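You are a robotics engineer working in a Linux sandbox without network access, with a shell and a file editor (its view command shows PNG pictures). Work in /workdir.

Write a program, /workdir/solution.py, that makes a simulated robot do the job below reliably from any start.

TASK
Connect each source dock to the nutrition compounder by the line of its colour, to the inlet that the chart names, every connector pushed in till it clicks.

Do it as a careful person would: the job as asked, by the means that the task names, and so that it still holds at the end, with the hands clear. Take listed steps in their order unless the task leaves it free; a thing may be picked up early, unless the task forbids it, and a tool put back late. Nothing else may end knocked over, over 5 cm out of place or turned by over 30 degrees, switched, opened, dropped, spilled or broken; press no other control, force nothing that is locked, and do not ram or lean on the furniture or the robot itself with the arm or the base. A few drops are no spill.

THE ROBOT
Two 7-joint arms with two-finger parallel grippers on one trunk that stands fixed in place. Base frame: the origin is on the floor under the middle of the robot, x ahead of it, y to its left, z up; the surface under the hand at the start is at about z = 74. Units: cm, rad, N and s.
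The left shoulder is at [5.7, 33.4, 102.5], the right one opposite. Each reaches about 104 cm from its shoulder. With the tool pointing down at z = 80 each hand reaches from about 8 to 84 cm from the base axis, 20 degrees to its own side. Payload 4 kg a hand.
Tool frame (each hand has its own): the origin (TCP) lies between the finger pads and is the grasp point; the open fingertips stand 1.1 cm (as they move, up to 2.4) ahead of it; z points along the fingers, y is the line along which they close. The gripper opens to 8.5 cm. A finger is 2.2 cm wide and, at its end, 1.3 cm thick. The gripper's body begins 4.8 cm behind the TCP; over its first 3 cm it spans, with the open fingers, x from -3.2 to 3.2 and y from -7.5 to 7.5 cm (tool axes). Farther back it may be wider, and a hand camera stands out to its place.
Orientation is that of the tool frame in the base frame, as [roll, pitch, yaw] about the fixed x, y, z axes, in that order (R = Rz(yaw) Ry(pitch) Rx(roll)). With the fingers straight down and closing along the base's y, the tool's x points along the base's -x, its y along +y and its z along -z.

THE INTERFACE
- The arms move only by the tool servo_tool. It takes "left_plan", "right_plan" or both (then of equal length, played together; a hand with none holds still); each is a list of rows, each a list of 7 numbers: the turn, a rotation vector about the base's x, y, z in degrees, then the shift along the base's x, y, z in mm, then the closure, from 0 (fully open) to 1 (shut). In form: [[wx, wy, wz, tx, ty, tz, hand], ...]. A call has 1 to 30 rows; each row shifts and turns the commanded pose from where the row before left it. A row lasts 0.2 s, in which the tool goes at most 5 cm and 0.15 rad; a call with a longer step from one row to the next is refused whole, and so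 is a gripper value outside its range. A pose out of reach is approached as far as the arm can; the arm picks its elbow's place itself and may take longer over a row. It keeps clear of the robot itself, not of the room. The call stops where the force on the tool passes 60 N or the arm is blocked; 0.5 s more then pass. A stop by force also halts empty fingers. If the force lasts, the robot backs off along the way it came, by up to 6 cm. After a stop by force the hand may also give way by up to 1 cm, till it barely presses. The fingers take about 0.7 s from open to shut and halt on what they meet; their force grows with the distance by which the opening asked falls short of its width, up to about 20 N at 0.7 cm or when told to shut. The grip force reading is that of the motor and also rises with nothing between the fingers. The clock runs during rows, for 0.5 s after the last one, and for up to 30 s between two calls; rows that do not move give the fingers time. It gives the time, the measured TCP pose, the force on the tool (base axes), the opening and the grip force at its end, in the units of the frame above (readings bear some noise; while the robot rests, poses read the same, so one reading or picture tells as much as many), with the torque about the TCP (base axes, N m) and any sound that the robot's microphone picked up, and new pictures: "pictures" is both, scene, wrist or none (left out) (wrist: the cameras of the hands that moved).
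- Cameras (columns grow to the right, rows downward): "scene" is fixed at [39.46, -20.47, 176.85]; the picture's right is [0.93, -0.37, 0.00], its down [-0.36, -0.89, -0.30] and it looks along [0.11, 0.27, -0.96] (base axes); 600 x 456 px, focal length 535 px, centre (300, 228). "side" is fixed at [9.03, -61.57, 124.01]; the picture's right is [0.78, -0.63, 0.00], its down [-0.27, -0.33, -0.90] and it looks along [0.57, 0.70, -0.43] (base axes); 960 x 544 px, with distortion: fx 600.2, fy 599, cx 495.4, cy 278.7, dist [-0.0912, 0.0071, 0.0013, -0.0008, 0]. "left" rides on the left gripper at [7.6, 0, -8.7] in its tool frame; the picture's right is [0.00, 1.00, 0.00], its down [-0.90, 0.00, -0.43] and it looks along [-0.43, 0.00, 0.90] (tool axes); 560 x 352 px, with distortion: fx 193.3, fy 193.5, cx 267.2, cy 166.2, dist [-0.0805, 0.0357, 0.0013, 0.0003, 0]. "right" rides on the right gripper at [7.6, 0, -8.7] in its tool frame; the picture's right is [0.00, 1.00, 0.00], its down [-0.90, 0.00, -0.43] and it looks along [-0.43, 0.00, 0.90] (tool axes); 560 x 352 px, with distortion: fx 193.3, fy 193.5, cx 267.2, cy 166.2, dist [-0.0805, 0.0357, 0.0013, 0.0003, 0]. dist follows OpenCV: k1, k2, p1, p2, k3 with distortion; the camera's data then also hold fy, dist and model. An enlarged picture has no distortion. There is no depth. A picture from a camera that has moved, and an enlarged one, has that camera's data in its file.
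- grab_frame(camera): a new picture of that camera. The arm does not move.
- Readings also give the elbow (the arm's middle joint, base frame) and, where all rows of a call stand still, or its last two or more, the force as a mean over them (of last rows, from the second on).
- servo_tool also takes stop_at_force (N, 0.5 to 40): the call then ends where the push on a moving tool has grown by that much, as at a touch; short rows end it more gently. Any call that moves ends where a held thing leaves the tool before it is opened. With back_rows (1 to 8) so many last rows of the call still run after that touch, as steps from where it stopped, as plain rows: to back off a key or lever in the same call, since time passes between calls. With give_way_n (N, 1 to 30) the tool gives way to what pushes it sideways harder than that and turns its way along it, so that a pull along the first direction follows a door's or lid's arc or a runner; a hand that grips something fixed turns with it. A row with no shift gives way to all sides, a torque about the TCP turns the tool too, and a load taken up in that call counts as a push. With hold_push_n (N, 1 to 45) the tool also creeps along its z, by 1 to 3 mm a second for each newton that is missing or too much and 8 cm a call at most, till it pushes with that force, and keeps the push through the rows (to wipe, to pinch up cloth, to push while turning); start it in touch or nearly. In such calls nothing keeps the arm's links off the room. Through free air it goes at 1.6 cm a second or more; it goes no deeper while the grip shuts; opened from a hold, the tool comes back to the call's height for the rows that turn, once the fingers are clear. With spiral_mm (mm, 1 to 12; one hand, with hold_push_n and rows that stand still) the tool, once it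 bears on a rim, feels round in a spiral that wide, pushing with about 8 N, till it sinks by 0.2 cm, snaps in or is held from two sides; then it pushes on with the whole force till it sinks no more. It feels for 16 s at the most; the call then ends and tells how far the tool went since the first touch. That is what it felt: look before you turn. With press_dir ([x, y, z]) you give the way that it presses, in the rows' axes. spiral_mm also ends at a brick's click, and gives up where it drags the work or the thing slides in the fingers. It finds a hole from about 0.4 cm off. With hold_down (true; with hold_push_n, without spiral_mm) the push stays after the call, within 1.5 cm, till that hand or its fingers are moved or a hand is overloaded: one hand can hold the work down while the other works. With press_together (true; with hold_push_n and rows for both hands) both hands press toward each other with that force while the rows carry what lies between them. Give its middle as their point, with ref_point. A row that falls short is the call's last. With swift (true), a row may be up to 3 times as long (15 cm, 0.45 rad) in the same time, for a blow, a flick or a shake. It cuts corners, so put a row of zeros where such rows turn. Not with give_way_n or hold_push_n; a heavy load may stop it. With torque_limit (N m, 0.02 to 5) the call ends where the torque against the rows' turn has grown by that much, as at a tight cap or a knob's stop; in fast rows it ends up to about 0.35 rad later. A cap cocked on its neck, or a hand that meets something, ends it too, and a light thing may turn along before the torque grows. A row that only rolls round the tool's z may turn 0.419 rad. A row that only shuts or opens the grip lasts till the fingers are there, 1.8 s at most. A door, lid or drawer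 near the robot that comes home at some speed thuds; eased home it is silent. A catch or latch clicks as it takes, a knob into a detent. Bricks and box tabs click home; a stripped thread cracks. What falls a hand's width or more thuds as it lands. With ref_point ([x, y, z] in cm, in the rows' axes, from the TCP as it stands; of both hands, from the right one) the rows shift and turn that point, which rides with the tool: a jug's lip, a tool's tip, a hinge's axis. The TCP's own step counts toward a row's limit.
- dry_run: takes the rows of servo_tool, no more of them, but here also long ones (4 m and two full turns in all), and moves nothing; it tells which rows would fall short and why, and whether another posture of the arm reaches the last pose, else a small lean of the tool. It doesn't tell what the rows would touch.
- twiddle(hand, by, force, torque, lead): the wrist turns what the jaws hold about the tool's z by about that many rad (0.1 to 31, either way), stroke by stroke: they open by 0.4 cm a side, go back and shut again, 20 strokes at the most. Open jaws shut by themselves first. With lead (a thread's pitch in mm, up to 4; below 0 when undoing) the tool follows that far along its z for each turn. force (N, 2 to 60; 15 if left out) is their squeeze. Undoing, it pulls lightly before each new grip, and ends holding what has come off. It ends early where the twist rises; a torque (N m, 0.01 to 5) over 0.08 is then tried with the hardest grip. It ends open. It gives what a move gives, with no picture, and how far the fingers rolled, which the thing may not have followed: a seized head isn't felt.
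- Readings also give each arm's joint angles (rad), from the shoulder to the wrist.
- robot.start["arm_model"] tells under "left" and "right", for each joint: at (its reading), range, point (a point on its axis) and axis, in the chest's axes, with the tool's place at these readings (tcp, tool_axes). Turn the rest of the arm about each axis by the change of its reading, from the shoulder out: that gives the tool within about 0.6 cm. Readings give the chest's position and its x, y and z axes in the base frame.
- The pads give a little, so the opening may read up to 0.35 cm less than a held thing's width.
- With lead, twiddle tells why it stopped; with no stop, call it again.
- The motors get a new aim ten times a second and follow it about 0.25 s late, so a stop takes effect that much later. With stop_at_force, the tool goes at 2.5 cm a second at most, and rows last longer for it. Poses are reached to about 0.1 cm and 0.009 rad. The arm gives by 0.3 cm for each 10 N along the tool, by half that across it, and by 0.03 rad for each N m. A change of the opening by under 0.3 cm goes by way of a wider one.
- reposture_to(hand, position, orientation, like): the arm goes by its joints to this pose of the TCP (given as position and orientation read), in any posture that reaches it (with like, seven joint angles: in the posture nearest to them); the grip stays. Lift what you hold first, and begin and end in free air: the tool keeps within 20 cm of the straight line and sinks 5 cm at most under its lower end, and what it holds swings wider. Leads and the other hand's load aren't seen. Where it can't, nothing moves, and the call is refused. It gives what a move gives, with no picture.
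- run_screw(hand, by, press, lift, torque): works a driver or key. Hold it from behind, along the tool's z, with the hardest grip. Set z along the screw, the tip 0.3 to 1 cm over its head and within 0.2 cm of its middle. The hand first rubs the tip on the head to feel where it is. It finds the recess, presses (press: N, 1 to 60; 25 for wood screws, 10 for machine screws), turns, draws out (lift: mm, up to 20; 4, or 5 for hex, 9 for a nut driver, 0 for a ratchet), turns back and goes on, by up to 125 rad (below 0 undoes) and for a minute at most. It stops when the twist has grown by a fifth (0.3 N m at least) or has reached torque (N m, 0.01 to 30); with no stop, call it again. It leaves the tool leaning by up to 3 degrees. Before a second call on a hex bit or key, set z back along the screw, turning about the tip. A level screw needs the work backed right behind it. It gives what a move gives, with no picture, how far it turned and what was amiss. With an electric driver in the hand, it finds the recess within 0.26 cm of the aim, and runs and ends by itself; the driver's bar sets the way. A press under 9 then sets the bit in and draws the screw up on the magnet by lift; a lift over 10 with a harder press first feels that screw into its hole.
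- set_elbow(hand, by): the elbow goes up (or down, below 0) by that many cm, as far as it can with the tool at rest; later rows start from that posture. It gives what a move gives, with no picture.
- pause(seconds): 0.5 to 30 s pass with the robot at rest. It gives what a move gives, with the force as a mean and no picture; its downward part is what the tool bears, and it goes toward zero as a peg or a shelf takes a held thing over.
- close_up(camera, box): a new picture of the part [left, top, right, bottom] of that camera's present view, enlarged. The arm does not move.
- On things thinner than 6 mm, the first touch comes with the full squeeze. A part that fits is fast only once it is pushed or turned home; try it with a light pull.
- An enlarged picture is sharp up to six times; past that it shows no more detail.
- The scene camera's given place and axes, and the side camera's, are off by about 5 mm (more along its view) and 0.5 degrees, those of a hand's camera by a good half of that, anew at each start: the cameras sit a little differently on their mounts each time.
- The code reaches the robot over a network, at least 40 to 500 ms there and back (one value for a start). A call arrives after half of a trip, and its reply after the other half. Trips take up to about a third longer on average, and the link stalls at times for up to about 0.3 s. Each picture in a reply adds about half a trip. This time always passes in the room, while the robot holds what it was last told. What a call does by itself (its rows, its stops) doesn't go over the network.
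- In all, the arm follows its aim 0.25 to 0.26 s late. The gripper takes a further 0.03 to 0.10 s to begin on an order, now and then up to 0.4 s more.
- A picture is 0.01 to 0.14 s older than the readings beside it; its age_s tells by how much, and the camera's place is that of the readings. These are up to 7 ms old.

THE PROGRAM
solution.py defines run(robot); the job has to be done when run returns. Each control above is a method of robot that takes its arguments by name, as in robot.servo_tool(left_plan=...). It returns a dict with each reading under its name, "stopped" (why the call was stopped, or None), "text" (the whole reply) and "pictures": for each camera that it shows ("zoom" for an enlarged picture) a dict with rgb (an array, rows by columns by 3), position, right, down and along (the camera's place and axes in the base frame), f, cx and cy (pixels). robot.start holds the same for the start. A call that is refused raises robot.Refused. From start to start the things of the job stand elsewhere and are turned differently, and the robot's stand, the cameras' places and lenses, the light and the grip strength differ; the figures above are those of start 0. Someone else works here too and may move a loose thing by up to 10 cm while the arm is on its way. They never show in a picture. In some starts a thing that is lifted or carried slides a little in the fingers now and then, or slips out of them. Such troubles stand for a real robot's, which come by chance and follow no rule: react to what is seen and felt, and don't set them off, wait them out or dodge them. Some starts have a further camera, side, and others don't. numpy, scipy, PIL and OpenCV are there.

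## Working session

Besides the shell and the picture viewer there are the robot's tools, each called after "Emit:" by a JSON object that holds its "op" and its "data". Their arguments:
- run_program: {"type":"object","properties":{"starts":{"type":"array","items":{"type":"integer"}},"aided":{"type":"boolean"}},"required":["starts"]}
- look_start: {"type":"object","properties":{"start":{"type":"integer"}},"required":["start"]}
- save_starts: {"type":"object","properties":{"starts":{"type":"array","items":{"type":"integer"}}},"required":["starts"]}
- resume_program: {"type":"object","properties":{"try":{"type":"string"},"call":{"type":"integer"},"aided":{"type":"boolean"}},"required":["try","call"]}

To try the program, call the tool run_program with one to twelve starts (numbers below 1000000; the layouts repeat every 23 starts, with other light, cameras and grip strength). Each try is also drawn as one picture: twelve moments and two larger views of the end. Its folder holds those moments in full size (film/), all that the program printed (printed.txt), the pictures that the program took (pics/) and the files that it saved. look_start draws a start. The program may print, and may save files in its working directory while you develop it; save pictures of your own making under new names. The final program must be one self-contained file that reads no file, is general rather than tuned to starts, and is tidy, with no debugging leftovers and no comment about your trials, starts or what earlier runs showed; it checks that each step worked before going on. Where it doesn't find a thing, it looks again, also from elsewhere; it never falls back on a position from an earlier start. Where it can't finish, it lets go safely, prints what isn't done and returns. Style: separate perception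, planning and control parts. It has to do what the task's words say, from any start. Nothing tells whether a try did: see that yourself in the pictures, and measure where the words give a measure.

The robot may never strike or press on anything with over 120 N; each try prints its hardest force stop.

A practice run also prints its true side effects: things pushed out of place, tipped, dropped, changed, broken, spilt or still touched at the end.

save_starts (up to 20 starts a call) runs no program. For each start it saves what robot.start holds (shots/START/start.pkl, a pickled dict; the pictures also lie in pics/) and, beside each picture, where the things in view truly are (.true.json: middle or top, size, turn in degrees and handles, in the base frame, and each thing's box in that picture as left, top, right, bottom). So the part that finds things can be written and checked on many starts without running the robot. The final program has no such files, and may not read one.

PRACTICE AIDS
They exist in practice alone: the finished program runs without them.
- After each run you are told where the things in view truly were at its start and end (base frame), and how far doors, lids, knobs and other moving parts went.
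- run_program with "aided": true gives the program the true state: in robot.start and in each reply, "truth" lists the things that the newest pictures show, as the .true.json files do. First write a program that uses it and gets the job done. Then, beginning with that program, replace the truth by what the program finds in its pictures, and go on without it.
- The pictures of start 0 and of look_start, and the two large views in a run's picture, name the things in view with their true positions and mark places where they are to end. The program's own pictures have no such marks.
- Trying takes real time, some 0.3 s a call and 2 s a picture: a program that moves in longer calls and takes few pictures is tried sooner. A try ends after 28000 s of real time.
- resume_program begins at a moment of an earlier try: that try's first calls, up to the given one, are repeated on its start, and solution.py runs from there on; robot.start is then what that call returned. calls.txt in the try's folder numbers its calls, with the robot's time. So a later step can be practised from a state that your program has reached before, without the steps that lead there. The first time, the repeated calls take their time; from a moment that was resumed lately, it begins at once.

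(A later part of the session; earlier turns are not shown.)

Emit:
{"op": "run_program", "data": {"starts": [0,2,3,6,7,10,13,14,15,16,18,20], "aided": true}}

```text
start 0: the program ran to its end; ended at 59 s after 34 calls; force stops 0; side effects: none; picture: runs/012_start0/film.png
truly, at the start (base frame, cm): yellow line middle [55.5, 9.2, 74.3]; yellow connector middle [68.0, 13.8, 74.7], turned -102.0 degrees; yellow connector middle [65.1, 0.1, 74.7], turned -102.0 degrees; red line middle [48.9, 31.3, 74.3]; red connector middle [56.6, 42.2, 74.7], turned -67.0 degrees; red connector middle [62.1, 29.3, 74.7], turned -67.0 degrees; green line middle [45.0, -25.0, 74.3]; green connector middle [55.0, -16.3, 74.7], turned -81.0 degrees; green connector middle [57.3, -30.1, 74.7], turned -80.0 degrees; blue line middle [46.7, 15.6, 74.4]; blue connector middle [59.7, 18.3, 74.7], turned -110.0 degrees; blue connector middle [54.9, 5.1, 74.8], turned -110.0 degrees; amino acid bottle middle [76.3, 30.5, 87.9], turned -90.0 degrees; glucose bottle middle [76.3, 22.0, 87.9], turned -90.0 degrees; saline bottle middle [76.3, -12.0, 87.9], turned -90.0 degrees; sterile water bottle middle [76.3, -20.5, 87.9], turned -90.0 degrees
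truly, at the end (base frame, cm): yellow line middle [55.5, 9.2, 74.3]; yellow connector middle [68.0, 13.8, 74.7], turned -102.0 degrees; yellow connector middle [65.1, 0.1, 74.7], turned -102.0 degrees; red line middle [48.9, 31.3, 74.3]; red connector middle [56.6, 42.2, 74.7], turned -67.0 degrees; red connector middle [62.1, 29.3, 74.7], turned -67.0 degrees; green line middle [45.0, -25.0, 74.3]; green connector middle [55.0, -16.3, 74.7], turned -81.0 degrees; green connector middle [57.3, -30.1, 74.7], turned -80.0 degrees; blue line middle [46.7, 15.6, 74.4]; blue connector middle [59.7, 18.3, 74.7], turned -110.0 degrees; blue connector middle [54.9, 5.1, 74.8], turned -110.0 degrees
repo left [ 36  42 110] dt 3.3 [0.   0.04 0.01] [ 0.  0. -0.] [-1.52, 0.763, -2.232, 1.859, 0.794, 1.614, 2.255] None
repo right [ 36 -42 110] dt 5.2 [ 0.02 -0.02 -0.02] [ 0. -0.  0.] [-1.522, 0.763, -2.234, 1.862, 0.796, 1.609, 2.253] None
repo left [ 54.55   9.   108.23] dt 6.4 [-0.01  0.04  0.04] [ 0. -0.  0.] [-0.134, 0.415, -1.215, 1.892, 1.415, 1.054, 1.417] None
left q [-0.056, 0.824, -0.908, 2.206, 2.169, 1.129, 0.773]
left q [-0.574, 0.817, -0.953, 2.316, 2.719, 0.716, 0.939]
left q [0.318, 0.96, -0.824, 1.97, 1.929, 1.546, 0.602]
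left q [0.227, 0.853, -0.794, 2.079, 1.929, 1.396, 1.122]
left q [-0.312, 0.958, -1.04, 2.339, 2.562, 1.161, 0.435]
repo left [ 36  42 110] dt 4.2 [-0.03 -0.01  0.03] [-0. -0.  0.] [-1.524, 0.766, -2.241, 1.864, 0.798, 1.611, 2.246] None
repo right [ 54.55   1.   108.23] dt 5.7 [0.03 0.04 0.03] [-0.  0.  0.] [0.316, 0.499, -0.925, 1.669, 1.372, 1.162, 1.408] None
right q [0.312, 0.796, -0.695, 2.007, 1.977, 1.066, 0.77]
right q [-0.211, 0.798, -0.876, 2.236, 2.519, 0.822, 0.867]
right q [0.543, 1.016, -0.761, 1.689, 1.82, 1.552, 0.719]
right q [0.443, 0.918, -0.763, 1.824, 1.803, 1.431, 1.232]
right q [0.017, 0.941, -0.962, 2.18, 2.386, 1.204, 0.386]
repo right [ 36 -42 110] dt 5.0 [-0.02  0.01  0.02] [-0.  0. -0.] [-1.52, 0.764, -2.238, 1.862, 0.798, 1.613, 2.248] None

start 2: the program ran to its end; ended at 59 s after 34 calls; force stops 0; side effects: none; picture: runs/012_start2/film.png
truly, at the start (base frame, cm): yellow line middle [57.4, -16.8, 74.3]; yellow connector middle [67.8, -8.5, 74.7], turned -83.0 degrees; yellow connector middle [69.5, -22.4, 74.7], turned -83.0 degrees; red line middle [47.3, 8.5, 74.5]; red connector middle [53.1, 19.8, 74.7], turned -62.0 degrees; red connector middle [61.0, 8.6, 74.8], turned -60.0 degrees; green line middle [50.0, -39.4, 74.3]; green connector middle [59.9, -30.5, 74.7], turned -80.0 degrees; green connector middle [62.4, -44.3, 74.7], turned -80.0 degrees; blue line middle [56.3, 5.4, 74.3]; blue connector middle [68.3, 11.2, 74.7], turned -96.0 degrees; blue connector middle [66.8, -2.7, 74.7], turned -95.0 degrees; glucose bottle middle [76.3, 12.0, 87.9], turned -90.0 degrees; amino acid bottle middle [76.3, 20.5, 87.9], turned -90.0 degrees; sterile water bottle middle [76.2, -30.5, 87.9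], turned -90.0 degrees; saline bottle middle [76.2, -22.0, 87.9], turned -90.0 degrees
truly, at the end (base frame, cm): yellow line middle [57.4, -16.8, 74.3]; yellow connector middle [67.8, -8.5, 74.7], turned -83.0 degrees; yellow connector middle [69.5, -22.4, 74.7], turned -83.0 degrees; red line middle [47.3, 8.5, 74.5]; red connector middle [53.1, 19.8, 74.7], turned -62.0 degrees; red connector middle [61.0, 8.6, 74.8], turned -60.0 degrees; green line middle [50.0, -39.4, 74.3]; green connector middle [59.9, -30.5, 74.7], turned -80.0 degrees; green connector middle [62.4, -44.3, 74.7], turned -80.0 degrees; blue line middle [56.3, 5.4, 74.3]; blue connector middle [68.3, 11.2, 74.7], turned -96.0 degrees; blue connector middle [66.8, -2.7, 74.7], turned -95.0 degrees
repo left [ 36  42 110] dt 5.1 [-0.03  0.01 -0.01] [ 0. -0. -0.] [-1.522, 0.764, -2.239, 1.866, 0.799, 1.611, 2.25] None
repo right [ 36 -42 110] dt 3.0 [ 0.   -0.04 -0.01] [ 0. -0.  0.] [-1.522, 0.764, -2.236, 1.862, 0.798, 1.611, 2.251] None
repo left [ 54.55  -1.   108.23] dt 7.5 [-0.01 -0.01  0.01] [ 0.  0. -0.] [0.314, 0.501, -0.932, 1.669, 1.374, 1.168, 1.407] None
left q [0.307, 0.798, -0.703, 2.002, 1.97, 1.066, 0.777]
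left q [-0.211, 0.799, -0.871, 2.241, 2.534, 0.827, 0.862]
left q [0.538, 1.018, -0.763, 1.691, 1.826, 1.548, 0.71]
left q [0.45, 0.923, -0.761, 1.822, 1.801, 1.445, 1.227]
left q [0.005, 0.939, -0.97, 2.183, 2.389, 1.196, 0.394]
repo left [ 36  42 110] dt 4.9 [-0.01 -0.06  0.  ] [ 0. -0. -0.] [-1.52, 0.766, -2.241, 1.866, 0.799, 1.613, 2.246] None
repo right [ 54.55  -9.   108.23] dt 4.5 [-0.02  0.06  0.03] [-0.01  0.   -0.  ] [-0.131, 0.417, -1.215, 1.888, 1.414, 1.061, 1.419] None
right q [-0.061, 0.824, -0.904, 2.211, 2.183, 1.129, 0.771]
right q [-0.569, 0.817, -0.955, 2.314, 2.712, 0.717, 0.929]
right q [0.325, 0.956, -0.812, 1.974, 1.925, 1.541, 0.599]
right q [0.229, 0.846, -0.785, 2.08, 1.929, 1.388, 1.124]
right q [-0.318, 0.951, -1.038, 2.339, 2.564, 1.147, 0.438]
repo right [ 36 -42 110] dt 4.3 [0.01 0.   0.01] [ 0. -0. -0.] [-1.522, 0.764, -2.238, 1.862, 0.798, 1.611, 2.248] None

start 3: the program ran to its end; ended at 56 s after 34 calls; force stops 0; side effects: none; picture: runs/012_start3/film.png
truly, at the start (base frame, cm): yellow line middle [56.3, -20.5, 74.3]; yellow connector middle [67.3, -14.5, 74.7], turned -97.0 degrees; yellow connector middle [67.9, -26.9, 74.7], turned -89.0 degrees; red line middle [53.3, 19.1, 74.3]; red connector middle [60.7, 30.1, 74.7], turned -65.0 degrees; red connector middle [66.5, 17.4, 74.7], turned -65.0 degrees; green line middle [55.1, -19.1, 74.5]; green connector middle [70.8, -22.2, 74.7], turned -122.0 degrees; green connector middle [50.6, -33.7, 74.7], turned -168.0 degrees; blue line middle [54.6, -1.6, 74.3]; blue connector middle [65.4, 6.1, 74.7], turned -87.0 degrees; blue connector middle [66.3, -7.9, 74.7], turned -87.0 degrees; amino acid bottle middle [76.3, 15.5, 87.9], turned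 -90.0 degrees; glucose bottle middle [76.3, 7.0, 87.9], turned -90.0 degrees; saline bottle middle [76.2, -27.0, 87.9], turned -90.0 degrees; sterile water bottle middle [76.2, -35.5, 87.9], turned -90.0 degrees
truly, at the end (base frame, cm): yellow line middle [56.3, -20.5, 74.3]; yellow connector middle [67.3, -14.5, 74.7], turned -97.0 degrees; yellow connector middle [67.9, -26.9, 74.7], turned -89.0 degrees; red line middle [53.3, 19.1, 74.3]; red connector middle [60.7, 30.1, 74.7], turned -65.0 degrees; red connector middle [66.5, 17.4, 74.7], turned -65.0 degrees; green line middle [55.1, -19.1, 74.5]; green connector middle [70.8, -22.2, 74.7], turned -122.0 degrees; green connector middle [50.6, -33.7, 74.7], turned -168.0 degrees; blue line middle [54.6, -1.6, 74.3]; blue connector middle [65.4, 6.1, 74.7], turned -87.0 degrees; blue connector middle [66.3, -7.9, 74.7], turned -87.0 degrees
repo left [ 36  42 110] dt 5.0 [-0.01  0.03 -0.01] [-0.01 -0.   -0.  ] [-1.529, 0.763, -2.234, 1.861, 0.792, 1.606, 2.26] None
repo right [ 36 -42 110] dt 3.0 [-0.01 -0.02 -0.03] [ 0. -0.  0.] [-1.524, 0.766, -2.238, 1.862, 0.796, 1.611, 2.251] None
repo left [ 54.55  -6.   108.23] dt 7.3 [0.03 0.   0.02] [0. 0. 0.] [0.461, 0.586, -0.887, 1.527, 1.388, 1.255, 1.421] None
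left q [0.419, 0.838, -0.681, 1.885, 1.899, 1.082, 0.826]
left q [-0.019, 0.775, -0.784, 2.169, 2.435, 0.826, 0.827]
left q [0.675, 1.042, -0.675, 1.524, 1.749, 1.522, 0.778]
left q [0.572, 0.941, -0.689, 1.676, 1.733, 1.414, 1.295]
left q [0.188, 0.904, -0.86, 2.075, 2.302, 1.145, 0.356]
repo left [ 36  42 110] dt 5.5 [ 0.    0.02 -0.04] [-0. -0. -0.] [-1.524, 0.768, -2.238, 1.864, 0.796, 1.609, 2.253] None
repo right [ 54.55 -14.   108.23] dt 4.0 [-0.01  0.    0.04] [-0. -0. -0.] [-0.309, 0.264, -1.152, 1.986, 1.346, 0.805, 1.492] None
right q [-0.169, 0.777, -0.852, 2.274, 2.283, 1.04, 0.74]
right q [-0.766, 0.834, -0.998, 2.314, 2.786, 0.614, 1.007]
right q [0.211, 0.932, -0.831, 2.101, 1.995, 1.534, 0.546]
right q [0.113, 0.82, -0.782, 2.183, 2.012, 1.358, 1.082]
right q [-0.496, 0.96, -1.058, 2.391, 2.669, 1.089, 0.469]
repo right [ 36 -42 110] dt 4.0 [0.02 0.02 0.02] [ 0.  0. -0.] [-1.513, 0.768, -2.236, 1.861, 0.799, 1.618, 2.239] None

start 6: the program ran to its end; ended at 51 s after 34 calls; force stops 0; side effects: none; picture: runs/012_start6/film.png
truly, at the start (base frame, cm): yellow line middle [57.5, -11.9, 74.3]; yellow connector middle [68.5, -4.1, 74.7], turned -89.0 degrees; yellow connector middle [69.1, -19.3, 74.7], turned -90.0 degrees; red line middle [50.5, 36.0, 74.3]; red connector middle [63.7, 37.3, 74.7], turned -117.0 degrees; red connector middle [56.8, 23.7, 74.7], turned -123.0 degrees; green line middle [53.2, -12.1, 74.5]; green connector middle [64.8, -16.1, 74.7], turned -141.0 degrees; green connector middle [58.0, -23.7, 74.7], turned -127.0 degrees; blue line middle [57.9, 20.2, 74.3]; blue connector middle [71.0, 22.2, 74.7], turned -113.0 degrees; blue connector middle [65.6, 9.3, 74.7], turned -113.0 degrees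; saline bottle middle [76.2, -17.0, 87.9], turned -90.0 degrees; sterile water bottle middle [76.2, -25.5, 87.9], turned -90.0 degrees; glucose bottle middle [76.3, 17.0, 87.9], turned -90.0 degrees; amino acid bottle middle [76.3, 25.5, 87.9], turned -90.0 degrees
truly, at the end (base frame, cm): yellow line middle [57.5, -11.9, 74.3]; yellow connector middle [68.5, -4.1, 74.7], turned -89.0 degrees; yellow connector middle [69.1, -19.3, 74.7], turned -90.0 degrees; red line middle [50.5, 36.0, 74.3]; red connector middle [63.7, 37.3, 74.7], turned -117.0 degrees; red connector middle [56.8, 23.7, 74.7], turned -123.0 degrees; green line middle [53.2, -12.1, 74.5]; green connector middle [64.8, -16.1, 74.7], turned -141.0 degrees; green connector middle [58.0, -23.7, 74.7], turned -127.0 degrees; blue line middle [57.9, 20.2, 74.3]; blue connector middle [71.0, 22.2, 74.7], turned -113.0 degrees; blue connector middle [65.6, 9.3, 74.7], turned -113.0 degrees
repo left [ 36  42 110] dt 5.3 [-0.04  0.04 -0.01] [-0. -0. -0.] [-1.524, 0.764, -2.238, 1.864, 0.796, 1.611, 2.251] None
repo right [ 36 -42 110] dt 5.2 [ 0.03  0.   -0.01] [ 0. -0. -0.] [-1.522, 0.766, -2.236, 1.862, 0.798, 1.609, 2.248] None
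repo left [ 54.55   4.   108.23] dt 5.4 [ 0.    0.02 -0.01] [ 0. -0.  0.] [0.159, 0.414, -0.967, 1.792, 1.361, 1.059, 1.408] None
left q [0.178, 0.768, -0.726, 2.117, 2.077, 1.045, 0.726]
left q [-0.386, 0.796, -0.902, 2.281, 2.627, 0.763, 0.883]
left q [0.435, 0.991, -0.803, 1.829, 1.869, 1.566, 0.661]
left q [0.333, 0.888, -0.791, 1.962, 1.868, 1.424, 1.173]
left q [-0.15, 0.941, -1.007, 2.274, 2.473, 1.185, 0.405]
repo left [ 36  42 110] dt 4.4 [-0.02  0.06 -0.04] [ 0. -0.  0.] [-1.522, 0.764, -2.239, 1.866, 0.801, 1.613, 2.243] None
repo right [ 54.55  -4.   108.23] dt 5.0 [ 0.01  0.03 -0.02] [ 0. -0. -0.] [0.162, 0.412, -0.958, 1.792, 1.36, 1.052, 1.407] None
right q [0.175, 0.768, -0.723, 2.119, 2.086, 1.038, 0.724]
right q [-0.37, 0.789, -0.902, 2.285, 2.613, 0.775, 0.88]
right q [0.433, 0.986, -0.799, 1.836, 1.868, 1.557, 0.658]
right q [0.335, 0.887, -0.784, 1.96, 1.866, 1.422, 1.166]
right q [-0.148, 0.955, -1.012, 2.276, 2.482, 1.203, 0.405]
repo right [ 36 -42 110] dt 4.4 [-0.01 -0.01  0.06] [ 0. -0.  0.] [-1.52, 0.768, -2.239, 1.861, 0.798, 1.614, 2.251] None

start 7: the program ran to its end; ended at 50 s after 34 calls; force stops 0; side effects: none; picture: runs/012_start7/film.png
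truly, at the start (base frame, cm): yellow line middle [49.0, -10.8, 74.4]; yellow connector middle [53.1, 2.0, 74.7], turned -51.0 degrees; yellow connector middle [61.9, -9.0, 74.7], turned -51.0 degrees; red line middle [55.6, 32.7, 74.3]; red connector middle [68.8, 32.6, 74.7], turned -122.0 degrees; red connector middle [61.4, 20.7, 74.7], turned -122.0 degrees; green line middle [52.9, -30.1, 74.3]; green connector middle [60.7, -19.4, 74.7], turned -68.0 degrees; green connector middle [66.0, -32.4, 74.7], turned -68.0 degrees; blue line middle [48.7, -0.4, 74.3]; blue connector middle [61.9, 0.4, 74.7], turned -118.0 degrees; blue connector middle [55.4, -11.9, 74.7], turned -118.0 degrees; glucose bottle middle [76.3, 12.0, 87.9], turned -90.0 degrees; amino acid bottle middle [76.3, 20.5, 87.9], turned -90.0 degrees; saline bottle middle [76.2, -22.0, 87.9], turned -90.0 degrees; sterile water bottle middle [76.2, -30.5, 87.9], turned -90.0 degrees
truly, at the end (base frame, cm): yellow line middle [49.0, -10.8, 74.4]; yellow connector middle [53.1, 2.0, 74.7], turned -51.0 degrees; yellow connector middle [61.9, -9.0, 74.7], turned -51.0 degrees; red line middle [55.6, 32.7, 74.3]; red connector middle [68.8, 32.6, 74.7], turned -122.0 degrees; red connector middle [61.4, 20.7, 74.7], turned -122.0 degrees; green line middle [52.9, -30.1, 74.3]; green connector middle [60.7, -19.4, 74.7], turned -68.0 degrees; green connector middle [66.0, -32.4, 74.7], turned -68.0 degrees; blue line middle [48.7, -0.4, 74.3]; blue connector middle [61.9, 0.4, 74.7], turned -118.0 degrees; blue connector middle [55.4, -11.9, 74.7], turned -118.0 degrees
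repo left [ 36  42 110] dt 5.0 [-0.05  0.02 -0.05] [-0. -0. -0.] [-1.524, 0.766, -2.239, 1.866, 0.798, 1.611, 2.25] None
repo right [ 36 -42 110] dt 4.3 [ 0.01 -0.02 -0.03] [ 0.01  0.   -0.  ] [-1.524, 0.766, -2.234, 1.862, 0.794, 1.607, 2.251] None
repo left [ 54.55  -1.   108.23] dt 5.8 [ 0.02 -0.04  0.05] [ 0. -0.  0.] [0.321, 0.497, -0.922, 1.67, 1.377, 1.162, 1.401] None
left q [0.3, 0.798, -0.712, 2.005, 1.972, 1.065, 0.782]
left q [-0.209, 0.801, -0.876, 2.236, 2.519, 0.829, 0.871]
left q [0.529, 1.018, -0.771, 1.689, 1.827, 1.55, 0.724]
left q [0.456, 0.929, -0.759, 1.827, 1.81, 1.452, 1.218]
left q [0.007, 0.941, -0.974, 2.182, 2.384, 1.199, 0.396]
repo left [ 36  42 110] dt 4.8 [-0.02  0.03 -0.01] [ 0.01 -0.    0.  ] [-1.518, 0.763, -2.238, 1.864, 0.799, 1.614, 2.243] None
repo right [ 54.55  -9.   108.23] dt 4.2 [ 0.02 -0.01  0.04] [ 0.  0. -0.] [-0.14, 0.414, -1.215, 1.892, 1.417, 1.051, 1.412] None
right q [-0.056, 0.826, -0.915, 2.201, 2.162, 1.134, 0.794]
right q [-0.579, 0.815, -0.951, 2.316, 2.728, 0.71, 0.929]
right q [0.318, 0.962, -0.815, 1.969, 1.93, 1.545, 0.602]
right q [0.23, 0.853, -0.794, 2.082, 1.929, 1.4, 1.117]
right q [-0.307, 0.958, -1.038, 2.342, 2.564, 1.171, 0.435]
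repo right [ 36 -42 110] dt 3.8 [ 0.04 -0.05 -0.01] [-0.  0.  0.] [-1.518, 0.764, -2.236, 1.862, 0.799, 1.614, 2.251] None

start 10: the program ran to its end; ended at 59 s after 34 calls; force stops 0; side effects: none; picture: runs/012_start10/film.png
truly, at the start (base frame, cm): yellow line middle [51.9, -17.6, 74.3]; yellow connector middle [65.1, -15.4, 74.7], turned -112.0 degrees; yellow connector middle [59.7, -28.3, 74.7], turned -112.0 degrees; red line middle [54.2, 15.3, 74.3]; red connector middle [60.2, 27.2, 74.7], turned -59.0 degrees; red connector middle [67.5, 15.2, 74.7], turned -59.0 degrees; green line middle [49.3, -33.4, 74.4]; green connector middle [56.0, -22.1, 74.8], turned -63.0 degrees; green connector middle [62.7, -34.4, 74.7], turned -63.0 degrees; blue line middle [48.7, 0.0, 74.3]; blue connector middle [61.5, 3.6, 74.7], turned -106.0 degrees; blue connector middle [57.7, -9.8, 74.7], turned -106.0 degrees; amino acid bottle middle [76.3, 15.5, 87.9], turned -90.0 degrees; glucose bottle middle [76.3, 7.0, 87.9], turned -90.0 degrees; saline bottle middle [76.2, -27.0, 87.9], turned -90.0 degrees; sterile water bottle middle [76.2, -35.5, 87.9], turned -90.0 degrees
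truly, at the end (base frame, cm): yellow line middle [51.9, -17.6, 74.3]; yellow connector middle [65.1, -15.4, 74.7], turned -112.0 degrees; yellow connector middle [59.7, -28.3, 74.7], turned -112.0 degrees; red line middle [54.2, 15.3, 74.3]; red connector middle [60.2, 27.2, 74.7], turned -59.0 degrees; red connector middle [67.5, 15.2, 74.7], turned -59.0 degrees; green line middle [49.3, -33.4, 74.4]; green connector middle [56.0, -22.1, 74.8], turned -63.0 degrees; green connector middle [62.7, -34.4, 74.7], turned -63.0 degrees; blue line middle [48.7, 0.0, 74.3]; blue connector middle [61.5, 3.6, 74.7], turned -106.0 degrees; blue connector middle [57.7, -9.8, 74.7], turned -106.0 degrees
repo left [ 36  42 110] dt 4.7 [ 0.05  0.01 -0.02] [0. 0. 0.] [-1.525, 0.759, -2.231, 1.861, 0.792, 1.606, 2.258] None
repo right [ 36 -42 110] dt 3.8 [ 0.   -0.04  0.01] [0. 0. 0.] [-1.522, 0.766, -2.236, 1.861, 0.794, 1.611, 2.253] None
repo left [ 54.55  -6.   108.23] dt 7.5 [0.06 0.   0.01] [-0. -0.  0.] [0.459, 0.583, -0.885, 1.532, 1.389, 1.248, 1.414] None
left q [0.417, 0.831, -0.684, 1.887, 1.89, 1.082, 0.836]
left q [-0.016, 0.784, -0.787, 2.164, 2.428, 0.829, 0.836]
left q [0.672, 1.038, -0.679, 1.513, 1.745, 1.518, 0.796]
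left q [0.579, 0.935, -0.668, 1.688, 1.738, 1.401, 1.276]
left q [0.188, 0.902, -0.862, 2.075, 2.299, 1.14, 0.36]
repo left [ 36  42 110] dt 5.6 [-0.04 -0.02  0.04] [ 0. -0.  0.] [-1.52, 0.764, -2.239, 1.862, 0.798, 1.614, 2.243] None
repo right [ 54.55 -14.   108.23] dt 4.0 [0.   0.02 0.  ] [ 0.    0.01 -0.  ] [-0.307, 0.265, -1.148, 1.979, 1.33, 0.806, 1.51] None
right q [-0.171, 0.768, -0.848, 2.295, 2.299, 1.054, 0.717]
right q [-0.749, 0.845, -0.993, 2.302, 2.775, 0.614, 1.011]
right q [0.22, 0.929, -0.82, 2.089, 1.984, 1.531, 0.552]
right q [0.119, 0.815, -0.773, 2.189, 2.016, 1.349, 1.079]
right q [-0.494, 0.951, -1.04, 2.389, 2.679, 1.079, 0.456]
repo right [ 36 -42 110] dt 4.0 [-0.04 -0.06  0.02] [0. 0. 0.] [-1.518, 0.771, -2.241, 1.862, 0.799, 1.616, 2.246] None

start 13: the program ran to its end; ended at 58 s after 34 calls; force stops 0; side effects: none; picture: runs/012_start13/film.png
truly, at the start (base frame, cm): yellow line middle [49.3, 2.1, 74.4]; yellow connector middle [57.7, 12.6, 74.8], turned -69.0 degrees; yellow connector middle [62.3, -0.8, 74.7], turned -71.0 degrees; red line middle [42.5, 22.3, 74.4]; red connector middle [53.5, 31.6, 74.7], turned -76.0 degrees; red connector middle [53.8, 15.6, 74.8], turned -87.0 degrees; green line middle [64.1, -27.8, 74.3]; green connector middle [70.5, -16.2, 74.7], turned -60.0 degrees; green connector middle [77.4, -28.3, 74.7], turned -60.0 degrees; blue line middle [54.3, 16.1, 74.3]; blue connector middle [67.5, 17.8, 74.7], turned -114.0 degrees; blue connector middle [61.6, 5.0, 74.7], turned -115.0 degrees; amino acid bottle middle [76.3, 30.5, 87.9], turned -90.0 degrees; saline bottle middle [76.2, -12.0, 87.9], turned -90.0 degrees; glucose bottle middle [76.3, 22.0, 87.9],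 turned -90.0 degrees; sterile water bottle middle [76.2, -20.5, 87.9], turned -90.0 degrees
truly, at the end (base frame, cm): yellow line middle [49.3, 2.1, 74.4]; yellow connector middle [57.7, 12.6, 74.8], turned -69.0 degrees; yellow connector middle [62.3, -0.8, 74.7], turned -71.0 degrees; red line middle [42.5, 22.3, 74.4]; red connector middle [53.5, 31.6, 74.7], turned -76.0 degrees; red connector middle [53.8, 15.6, 74.8], turned -87.0 degrees; green line middle [64.1, -27.8, 74.3]; green connector middle [70.5, -16.2, 74.7], turned -60.0 degrees; green connector middle [77.4, -28.3, 74.7], turned -60.0 degrees; blue line middle [54.3, 16.1, 74.3]; blue connector middle [67.5, 17.8, 74.7], turned -114.0 degrees; blue connector middle [61.6, 5.0, 74.7], turned -115.0 degrees
repo left [ 36  42 110] dt 3.7 [0.04 0.02 0.02] [ 0. -0.  0.] [-1.525, 0.761, -2.236, 1.862, 0.794, 1.607, 2.255] None
repo right [ 36 -42 110] dt 5.0 [ 0.01 -0.01 -0.02] [ 0. -0.  0.] [-1.527, 0.764, -2.236, 1.864, 0.796, 1.606, 2.257] None
repo left [ 54.55   9.   108.23] dt 6.1 [-0.02 -0.04 -0.01] [-0.  0. -0.] [-0.14, 0.414, -1.216, 1.895, 1.419, 1.047, 1.414] None
left q [-0.065, 0.824, -0.916, 2.203, 2.157, 1.133, 0.791]
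left q [-0.565, 0.82, -0.946, 2.314, 2.726, 0.721, 0.929]
left q [0.319, 0.965, -0.829, 1.981, 1.934, 1.56, 0.593]
left q [0.22, 0.857, -0.799, 2.077, 1.932, 1.403, 1.129]
left q [-0.314, 0.953, -1.038, 2.34, 2.566, 1.155, 0.428]
repo left [ 36  42 110] dt 4.1 [-0.02  0.01 -0.02] [-0.  0.  0.] [-1.52, 0.764, -2.236, 1.862, 0.796, 1.613, 2.248] None
repo right [ 54.55   1.   108.23] dt 5.6 [0.01 0.02 0.05] [-0.    0.01  0.  ] [0.312, 0.501, -0.93, 1.665, 1.368, 1.164, 1.414] None
right q [0.314, 0.799, -0.695, 2.012, 1.986, 1.07, 0.759]
right q [-0.18, 0.759, -0.815, 2.232, 2.545, 0.778, 0.819]
right q [0.574, 0.991, -0.696, 1.693, 1.791, 1.499, 0.702]
right q [0.489, 0.897, -0.691, 1.822, 1.787, 1.395, 1.21]
right q [0.04, 0.902, -0.908, 2.185, 2.396, 1.155, 0.344]
repo right [ 36 -42 110] dt 5.1 [ 0.01 -0.04  0.05] [-0. -0. -0.] [-1.52, 0.764, -2.238, 1.862, 0.799, 1.614, 2.244] None

start 14: the program ran to its end; ended at 65 s after 34 calls; force stops 0; side effects: none; picture: runs/012_start14/film.png
truly, at the start (base frame, cm): yellow line middle [52.0, -25.4, 74.3]; yellow connector middle [61.1, -15.7, 74.7], turned -75.0 degrees; yellow connector middle [64.7, -29.2, 74.7], turned -75.0 degrees; red line middle [46.8, 10.6, 74.5]; red connector middle [57.4, 18.7, 74.7], turned -86.0 degrees; red connector middle [58.6, 4.2, 74.8], turned -87.0 degrees; green line middle [51.5, -46.1, 74.3]; green connector middle [61.6, -37.4, 74.7], turned -81.0 degrees; green connector middle [63.7, -51.3, 74.7], turned -81.0 degrees; blue line middle [55.3, 6.1, 74.3]; blue connector middle [65.2, 15.1, 74.7], turned -79.0 degrees; blue connector middle [67.7, 1.3, 74.7], turned -79.0 degrees; glucose bottle middle [76.3, 7.0, 87.9], turned -90.0 degrees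; sterile water bottle middle [76.2, -35.5, 87.9], turned -90.0 degrees; amino acid bottle middle [76.3, 15.5, 87.9], turned -90.0 degrees; saline bottle middle [76.2, -27.0, 87.9], turned -90.0 degrees
truly, at the end (base frame, cm): yellow line middle [52.0, -25.4, 74.3]; yellow connector middle [61.1, -15.7, 74.7], turned -75.0 degrees; yellow connector middle [64.7, -29.2, 74.7], turned -75.0 degrees; red line middle [46.8, 10.6, 74.5]; red connector middle [57.4, 18.7, 74.7], turned -86.0 degrees; red connector middle [58.6, 4.2, 74.8], turned -87.0 degrees; green line middle [51.5, -46.1, 74.3]; green connector middle [61.6, -37.4, 74.7], turned -81.0 degrees; green connector middle [63.7, -51.3, 74.7], turned -81.0 degrees; blue line middle [55.3, 6.1, 74.3]; blue connector middle [65.2, 15.1, 74.7], turned -79.0 degrees; blue connector middle [67.7, 1.3, 74.7], turned -79.0 degrees
repo left [ 36  42 110] dt 5.5 [-0.02  0.03  0.03] [0.   0.01 0.  ] [-1.52, 0.759, -2.231, 1.859, 0.794, 1.613, 2.251] None
repo right [ 36 -42 110] dt 10.2 [ 0.   -0.02 -0.01] [-0.01 -0.    0.  ] [-1.515, 0.768, -2.239, 1.862, 0.803, 1.618, 2.246] None
repo left [ 54.55  -6.   108.23] dt 7.7 [-0.04 -0.03  0.01] [-0. -0. -0.] [0.457, 0.583, -0.888, 1.536, 1.393, 1.25, 1.414] None
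left q [0.415, 0.836, -0.686, 1.874, 1.881, 1.087, 0.845]
left q [-0.021, 0.775, -0.798, 2.166, 2.414, 0.82, 0.841]
left q [0.672, 1.037, -0.663, 1.531, 1.752, 1.503, 0.782]
left q [0.579, 0.939, -0.681, 1.679, 1.735, 1.412, 1.286]
left q [0.188, 0.908, -0.866, 2.079, 2.299, 1.155, 0.36]
repo left [ 36  42 110] dt 5.6 [-0.02  0.   -0.02] [ 0. -0.  0.] [-1.518, 0.764, -2.241, 1.866, 0.801, 1.613, 2.241] None
repo right [ 54.55 -14.   108.23] dt 4.0 [ 0.    0.   -0.03] [-0. -0.  0.] [-0.298, 0.265, -1.145, 1.984, 1.344, 0.812, 1.496] None
right q [-0.173, 0.768, -0.855, 2.285, 2.279, 1.037, 0.735]
right q [-0.764, 0.843, -0.997, 2.311, 2.794, 0.618, 1.0]
right q [0.208, 0.932, -0.831, 2.093, 1.99, 1.531, 0.559]
right q [0.113, 0.819, -0.785, 2.189, 2.012, 1.361, 1.077]
right q [-0.494, 0.96, -1.049, 2.388, 2.677, 1.089, 0.461]
repo right [ 36 -42 110] dt 4.0 [-0.04  0.02  0.01] [ 0. -0. -0.] [-1.518, 0.768, -2.239, 1.862, 0.798, 1.616, 2.243] None

start 15: the program ran to its end; ended at 58 s after 34 calls; force stops 0; side effects: none; picture: runs/012_start15/film.png
truly, at the start (base frame, cm): yellow line middle [48.3, 4.1, 74.3]; yellow connector middle [60.8, 6.4, 74.7], turned -111.0 degrees; yellow connector middle [57.6, -4.1, 74.7], turned -99.0 degrees; red line middle [52.4, 46.6, 74.3]; red connector middle [65.0, 50.7, 74.7], turned -104.0 degrees; red connector middle [61.7, 37.1, 74.7], turned -104.0 degrees; green line middle [56.7, -23.5, 74.3]; green connector middle [61.2, -11.0, 74.7], turned -51.0 degrees; green connector middle [69.9, -21.9, 74.7], turned -51.0 degrees; blue line middle [47.7, 3.8, 74.5]; blue connector middle [53.3, 16.5, 74.7], turned -55.0 degrees; blue connector middle [61.8, 1.4, 74.7], turned -72.0 degrees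; sterile water bottle middle [76.2, -15.5, 87.9], turned -90.0 degrees; amino acid bottle middle [76.3, 35.5, 87.9], turned -90.0 degrees; saline bottle middle [76.2, -7.0, 87.9], turned -90.0 degrees; glucose bottle middle [76.3, 27.0, 87.9], turned -90.0 degrees
truly, at the end (base frame, cm): yellow line middle [48.3, 4.1, 74.3]; yellow connector middle [60.8, 6.4, 74.7], turned -111.0 degrees; yellow connector middle [57.6, -4.1, 74.7], turned -99.0 degrees; red line middle [52.4, 46.6, 74.3]; red connector middle [65.0, 50.7, 74.7], turned -104.0 degrees; red connector middle [61.7, 37.1, 74.7], turned -104.0 degrees; green line middle [56.7, -23.5, 74.3]; green connector middle [61.2, -11.0, 74.7], turned -51.0 degrees; green connector middle [69.9, -21.9, 74.7], turned -51.0 degrees; blue line middle [47.7, 3.8, 74.5]; blue connector middle [53.3, 16.5, 74.7], turned -55.0 degrees; blue connector middle [61.8, 1.4, 74.7], turned -72.0 degrees
repo left [ 36  42 110] dt 10.1 [0.   0.01 0.  ] [ 0.  0. -0.] [-1.513, 0.766, -2.238, 1.861, 0.801, 1.62, 2.244] None
repo right [ 36 -42 110] dt 5.1 [-0.02 -0.08  0.05] [0. 0. 0.] [-1.518, 0.766, -2.234, 1.857, 0.796, 1.618, 2.257] None
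repo left [ 54.55  14.   108.23] dt 4.6 [ 0.02  0.01 -0.02] [-0. -0.  0.] [-0.305, 0.264, -1.145, 1.984, 1.34, 0.803, 1.496] None
left q [-0.168, 0.771, -0.852, 2.285, 2.281, 1.047, 0.724]
left q [-0.763, 0.838, -1.0, 2.311, 2.777, 0.616, 1.018]
left q [0.208, 0.929, -0.824, 2.103, 2.0, 1.529, 0.545]
left q [0.113, 0.819, -0.782, 2.18, 2.011, 1.353, 1.086]
left q [-0.482, 0.956, -1.047, 2.391, 2.665, 1.096, 0.461]
repo left [ 36  42 110] dt 3.8 [ 0.01  0.06 -0.02] [-0. -0. -0.] [-1.517, 0.77, -2.238, 1.862, 0.799, 1.616, 2.246] None
repo right [ 54.55   6.   108.23] dt 5.8 [ 0.    0.01 -0.04] [-0. -0. -0.] [0.456, 0.59, -0.899, 1.532, 1.398, 1.26, 1.412] None
right q [0.41, 0.834, -0.688, 1.885, 1.895, 1.082, 0.84]
right q [-0.014, 0.778, -0.787, 2.162, 2.419, 0.82, 0.834]
right q [0.67, 1.037, -0.677, 1.529, 1.754, 1.517, 0.785]
right q [0.581, 0.937, -0.67, 1.679, 1.73, 1.403, 1.29]
right q [0.19, 0.901, -0.857, 2.082, 2.307, 1.145, 0.351]
repo right [ 36 -42 110] dt 5.4 [ 0.   -0.06 -0.01] [-0. -0.  0.] [-1.52, 0.77, -2.241, 1.864, 0.803, 1.614, 2.246] None

start 16: the program ran to its end; ended at 53 s after 34 calls; force stops 0; side effects: none; picture: runs/012_start16/film.png
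truly, at the start (base frame, cm): yellow line middle [55.9, -0.8, 74.3]; yellow connector middle [68.5, 3.6, 74.7], turned -102.0 degrees; yellow connector middle [65.5, -10.0, 74.7], turned -102.0 degrees; red line middle [55.6, 18.5, 74.3]; red connector middle [61.7, 28.0, 74.7], turned -53.0 degrees; red connector middle [70.0, 16.7, 74.7], turned -53.0 degrees; green line middle [64.9, -30.4, 74.3]; green connector middle [69.6, -18.0, 74.7], turned -53.0 degrees; green connector middle [78.1, -29.1, 74.7], turned -53.0 degrees; blue line middle [54.5, 19.8, 74.5]; blue connector middle [67.9, 24.9, 74.7], turned -110.0 degrees; blue connector middle [63.2, 11.7, 74.7], turned -110.0 degrees; amino acid bottle middle [76.3, 30.5, 87.9], turned -90.0 degrees; glucose bottle middle [76.3, 22.0, 87.9], turned -90.0 degrees; sterile water bottle middle [76.2, -20.5, 87.9], turned -90.0 degrees; saline bottle middle [76.2, -12.0, 87.9], turned -90.0 degrees
truly, at the end (base frame, cm): yellow line middle [55.9, -0.8, 74.3]; yellow connector middle [68.5, 3.6, 74.7], turned -102.0 degrees; yellow connector middle [65.5, -10.0, 74.7], turned -102.0 degrees; red line middle [55.6, 18.5, 74.3]; red connector middle [61.7, 28.0, 74.7], turned -53.0 degrees; red connector middle [70.0, 16.7, 74.7], turned -53.0 degrees; green line middle [64.9, -30.4, 74.3]; green connector middle [69.6, -18.0, 74.7], turned -53.0 degrees; green connector middle [78.1, -29.1, 74.7], turned -53.0 degrees; blue line middle [54.5, 19.8, 74.5]; blue connector middle [67.9, 24.9, 74.7], turned -110.0 degrees; blue connector middle [63.2, 11.7, 74.7], turned -110.0 degrees
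repo left [ 36  42 110] dt 5.5 [ 0.   -0.01  0.02] [0. 0. 0.] [-1.52, 0.761, -2.234, 1.861, 0.794, 1.614, 2.251] None
repo right [ 36 -42 110] dt 4.4 [ 0.   -0.04 -0.03] [-0.    0.    0.01] [-1.518, 0.766, -2.236, 1.862, 0.798, 1.614, 2.253] None
repo left [ 54.55   9.   108.23] dt 4.8 [ 0.01 -0.03  0.04] [0. 0. 0.] [-0.136, 0.421, -1.222, 1.888, 1.419, 1.063, 1.417] None
left q [-0.056, 0.829, -0.902, 2.213, 2.182, 1.136, 0.766]
left q [-0.578, 0.808, -0.956, 2.309, 2.712, 0.696, 0.939]
left q [0.333, 0.962, -0.808, 1.962, 1.922, 1.545, 0.6]
left q [0.23, 0.85, -0.787, 2.079, 1.929, 1.389, 1.117]
left q [-0.318, 0.946, -1.038, 2.342, 2.562, 1.147, 0.438]
repo left [ 36  42 110] dt 3.9 [-0.01  0.    0.  ] [ 0. -0. -0.] [-1.515, 0.771, -2.243, 1.864, 0.801, 1.618, 2.244] None
repo right [ 54.55   1.   108.23] dt 5.4 [0.02 0.04 0.02] [0. 0. 0.] [0.312, 0.499, -0.93, 1.667, 1.372, 1.162, 1.408] None
right q [0.312, 0.803, -0.703, 2.004, 1.974, 1.077, 0.773]
right q [-0.215, 0.791, -0.873, 2.243, 2.522, 0.819, 0.86]
right q [0.545, 1.016, -0.759, 1.682, 1.82, 1.546, 0.73]
right q [0.445, 0.92, -0.759, 1.826, 1.806, 1.435, 1.223]
right q [0.016, 0.939, -0.962, 2.187, 2.393, 1.206, 0.384]
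repo right [ 36 -42 110] dt 5.5 [ 0.08  0.   -0.06] [-0.  0. -0.] [-1.52, 0.757, -2.229, 1.861, 0.794, 1.607, 2.251] None

start 18: the program ran to its end; ended at 53 s after 34 calls; force stops 0; side effects: none; picture: runs/012_start18/film.png
truly, at the start (base frame, cm): yellow line middle [45.6, -10.8, 74.3]; yellow connector middle [57.1, -4.1, 74.7], turned -92.0 degrees; yellow connector middle [56.7, -18.1, 74.7], turned -92.0 degrees; red line middle [46.4, 8.6, 74.3]; red connector middle [54.6, 19.1, 74.7], turned -70.0 degrees; red connector middle [59.4, 5.9, 74.8], turned -70.0 degrees; green line middle [55.1, -46.7, 74.3]; green connector middle [60.4, -34.5, 74.7], turned -55.0 degrees; green connector middle [68.4, -46.0, 74.7], turned -55.0 degrees; blue line middle [58.7, 10.1, 74.3]; blue connector middle [67.7, 19.9, 74.7], turned -74.0 degrees; blue connector middle [71.5, 6.4, 74.7], turned -74.0 degrees; saline bottle middle [76.2, -22.0, 87.9], turned -90.0 degrees; sterile water bottle middle [76.2, -30.5, 87.9], turned -90.0 degrees; glucose bottle middle [76.3, 12.0, 87.9], turned -90.0 degrees; amino acid bottle middle [76.3, 20.5, 87.9], turned -90.0 degrees
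truly, at the end (base frame, cm): yellow line middle [45.6, -10.8, 74.3]; yellow connector middle [57.1, -4.1, 74.7], turned -92.0 degrees; yellow connector middle [56.7, -18.1, 74.7], turned -92.0 degrees; red line middle [46.4, 8.6, 74.3]; red connector middle [54.6, 19.1, 74.7], turned -70.0 degrees; red connector middle [59.4, 5.9, 74.8], turned -70.0 degrees; green line middle [55.1, -46.7, 74.3]; green connector middle [60.4, -34.5, 74.7], turned -55.0 degrees; green connector middle [68.4, -46.0, 74.7], turned -55.0 degrees; blue line middle [58.7, 10.1, 74.3]; blue connector middle [67.7, 19.9, 74.7], turned -74.0 degrees; blue connector middle [71.5, 6.4, 74.7], turned -74.0 degrees
repo left [ 36  42 110] dt 4.8 [0.   0.01 0.03] [-0. -0.  0.] [-1.524, 0.763, -2.238, 1.862, 0.798, 1.609, 2.25] None
repo right [ 36 -42 110] dt 3.2 [-0.01 -0.06  0.  ] [ 0.    0.01 -0.  ] [-1.517, 0.764, -2.232, 1.857, 0.794, 1.616, 2.251] None
repo left [ 54.55  -1.   108.23] dt 6.6 [0.   0.03 0.02] [ 0. -0. -0.] [0.318, 0.499, -0.925, 1.67, 1.375, 1.164, 1.405] None
left q [0.305, 0.798, -0.707, 2.007, 1.976, 1.07, 0.775]
left q [-0.211, 0.794, -0.874, 2.232, 2.508, 0.817, 0.874]
left q [0.546, 1.019, -0.761, 1.691, 1.826, 1.555, 0.716]
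left q [0.442, 0.92, -0.764, 1.82, 1.803, 1.435, 1.236]
left q [0.014, 0.942, -0.963, 2.183, 2.393, 1.206, 0.387]
repo left [ 36  42 110] dt 4.8 [ 0.02  0.03 -0.02] [ 0. -0.  0.] [-1.518, 0.766, -2.239, 1.866, 0.803, 1.614, 2.243] None
repo right [ 54.55  -9.   108.23] dt 4.4 [-0.04  0.05  0.01] [-0. -0. -0.] [-0.133, 0.414, -1.213, 1.894, 1.421, 1.054, 1.412] None
right q [-0.063, 0.827, -0.913, 2.206, 2.169, 1.134, 0.785]
right q [-0.569, 0.815, -0.949, 2.313, 2.717, 0.714, 0.93]
right q [0.323, 0.956, -0.819, 1.977, 1.929, 1.545, 0.597]
right q [0.227, 0.852, -0.785, 2.08, 1.937, 1.391, 1.117]
right q [-0.318, 0.951, -1.04, 2.342, 2.566, 1.155, 0.44]
repo right [ 36 -42 110] dt 4.0 [ 0.02 -0.03  0.02] [-0. -0. -0.] [-1.515, 0.77, -2.239, 1.862, 0.801, 1.618, 2.241] None

start 20: the program ran to its end; ended at 52 s after 34 calls; force stops 0; side effects: none; picture: runs/012_start20/film.png
truly, at the start (base frame, cm): yellow line middle [46.5, -13.5, 74.4]; yellow connector middle [56.4, -4.7, 74.8], turned -81.0 degrees; yellow connector middle [59.0, -18.5, 74.7], turned -81.0 degrees; red line middle [54.2, 21.0, 74.3]; red connector middle [61.9, 31.9, 74.7], turned -67.0 degrees; red connector middle [67.4, 19.0, 74.7], turned -67.0 degrees; green line middle [43.0, -44.1, 74.3]; green connector middle [48.1, -31.9, 74.7], turned -55.0 degrees; green connector middle [56.2, -43.3, 74.7], turned -55.0 degrees; blue line middle [56.2, -4.0, 74.3]; blue connector middle [67.8, 2.5, 74.7], turned -92.0 degrees; blue connector middle [67.2, -11.5, 74.7], turned -92.0 degrees; sterile water bottle middle [76.2, -35.5, 87.9], turned -90.0 degrees; saline bottle middle [76.2, -27.0, 87.9], turned -90.0 degrees; glucose bottle middle [76.3, 7.0,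 87.9], turned -90.0 degrees; amino acid bottle middle [76.3, 15.5, 87.9], turned -90.0 degrees
truly, at the end (base frame, cm): yellow line middle [46.5, -13.5, 74.4]; yellow connector middle [56.4, -4.7, 74.8], turned -81.0 degrees; yellow connector middle [59.0, -18.5, 74.7], turned -81.0 degrees; red line middle [54.2, 21.0, 74.3]; red connector middle [61.9, 31.9, 74.7], turned -67.0 degrees; red connector middle [67.4, 19.0, 74.7], turned -67.0 degrees; green line middle [43.0, -44.1, 74.3]; green connector middle [48.1, -31.9, 74.7], turned -55.0 degrees; green connector middle [56.2, -43.3, 74.7], turned -55.0 degrees; blue line middle [56.2, -4.0, 74.3]; blue connector middle [67.8, 2.5, 74.7], turned -92.0 degrees; blue connector middle [67.2, -11.5, 74.7], turned -92.0 degrees
repo left [ 36  42 110] dt 5.9 [-0.03  0.01 -0.04] [-0. -0. -0.] [-1.531, 0.759, -2.234, 1.862, 0.791, 1.604, 2.258] None
repo right [ 36 -42 110] dt 2.6 [-0.02 -0.09 -0.03] [ 0. -0. -0.] [-1.524, 0.768, -2.241, 1.866, 0.799, 1.611, 2.246] None
repo left [ 54.55  -6.   108.23] dt 6.7 [0.02 0.01 0.03] [ 0. -0. -0.] [0.461, 0.583, -0.885, 1.536, 1.395, 1.248, 1.412] None
left q [0.419, 0.836, -0.684, 1.878, 1.885, 1.084, 0.841]
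left q [-0.023, 0.775, -0.792, 2.164, 2.421, 0.817, 0.836]
left q [0.668, 1.033, -0.677, 1.529, 1.747, 1.515, 0.791]
left q [0.586, 0.941, -0.667, 1.676, 1.73, 1.405, 1.288]
left q [0.188, 0.901, -0.855, 2.077, 2.306, 1.141, 0.354]
repo left [ 36  42 110] dt 5.5 [-0.02  0.03 -0.03] [ 0.   -0.    0.01] [-1.52, 0.766, -2.241, 1.868, 0.801, 1.613, 2.239] None
repo right [ 54.55 -14.   108.23] dt 3.9 [0.01 0.03 0.01] [ 0. -0. -0.] [-0.302, 0.262, -1.143, 1.984, 1.34, 0.801, 1.496] None
right q [-0.166, 0.77, -0.855, 2.278, 2.272, 1.04, 0.737]
right q [-0.764, 0.846, -0.997, 2.313, 2.787, 0.618, 1.014]
right q [0.201, 0.932, -0.836, 2.096, 1.997, 1.538, 0.557]
right q [0.113, 0.824, -0.791, 2.183, 2.009, 1.367, 1.084]
right q [-0.492, 0.969, -1.054, 2.389, 2.676, 1.096, 0.468]
repo right [ 36 -42 110] dt 3.8 [-0.02 -0.09 -0.01] [ 0.  0. -0.] [-1.518, 0.768, -2.238, 1.862, 0.799, 1.616, 2.244] None
```

```bash
cd /workdir; cat > dev/data.py <<'EOF'
import pickle,glob,json,numpy as np,cv2
STARTS=[0,2,3,6,7,10,13,14,15,16,18,20]
def load(s):
    L=pickle.load(open(f'/workdir/runs/012_start{s}/log.pkl','rb'))
    D={'y0':L[-1]['y0']}
    for e in L[:-1]:
        if 'tag' in e: D.setdefault(e['tag'],[]).append((e['cam'],e['pictures']['zoom']))
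    T={}
    for f in glob.glob(f'/workdir/shots/{s}/pics/*.true.json'):
        for t in json.load(open(f))['things']: T[(t['name'],tuple(t['centre']))]=t
    D['truth']=list(T.values())
    return D
def sheet(ims,cols,out='/workdir/dev/m.png',size=None):
    if size is None: size=ims[0].shape[1::-1]
    ims=[cv2.resize(i if i.ndim==3 else cv2.cvtColor(i,cv2.COLOR_GRAY2RGB),size,interpolation=cv2.INTER_AREA)[:,:,::-1] for i in ims]
    while len(ims)%cols: ims.append(ims[0]*0)
    cv2.imwrite(out,np.vstack([np.hstack(ims[i:i+cols]) for i in range(0,len(ims),cols)]))
EOF
cd dev; python3 -c "
from data import *
ims=[]
for s in (16,3):
    ims+=[p['rgb'][::-1,::-1] for h,p in load(s)['survey']]
sheet(ims,2)
sheet([load(s)['chart'][i%2][1]['rgb'][::-1,::-1] for i,s in enumerate(STARTS)],3,'m2.png',(480,300))
"
```

```text
(no output)
```

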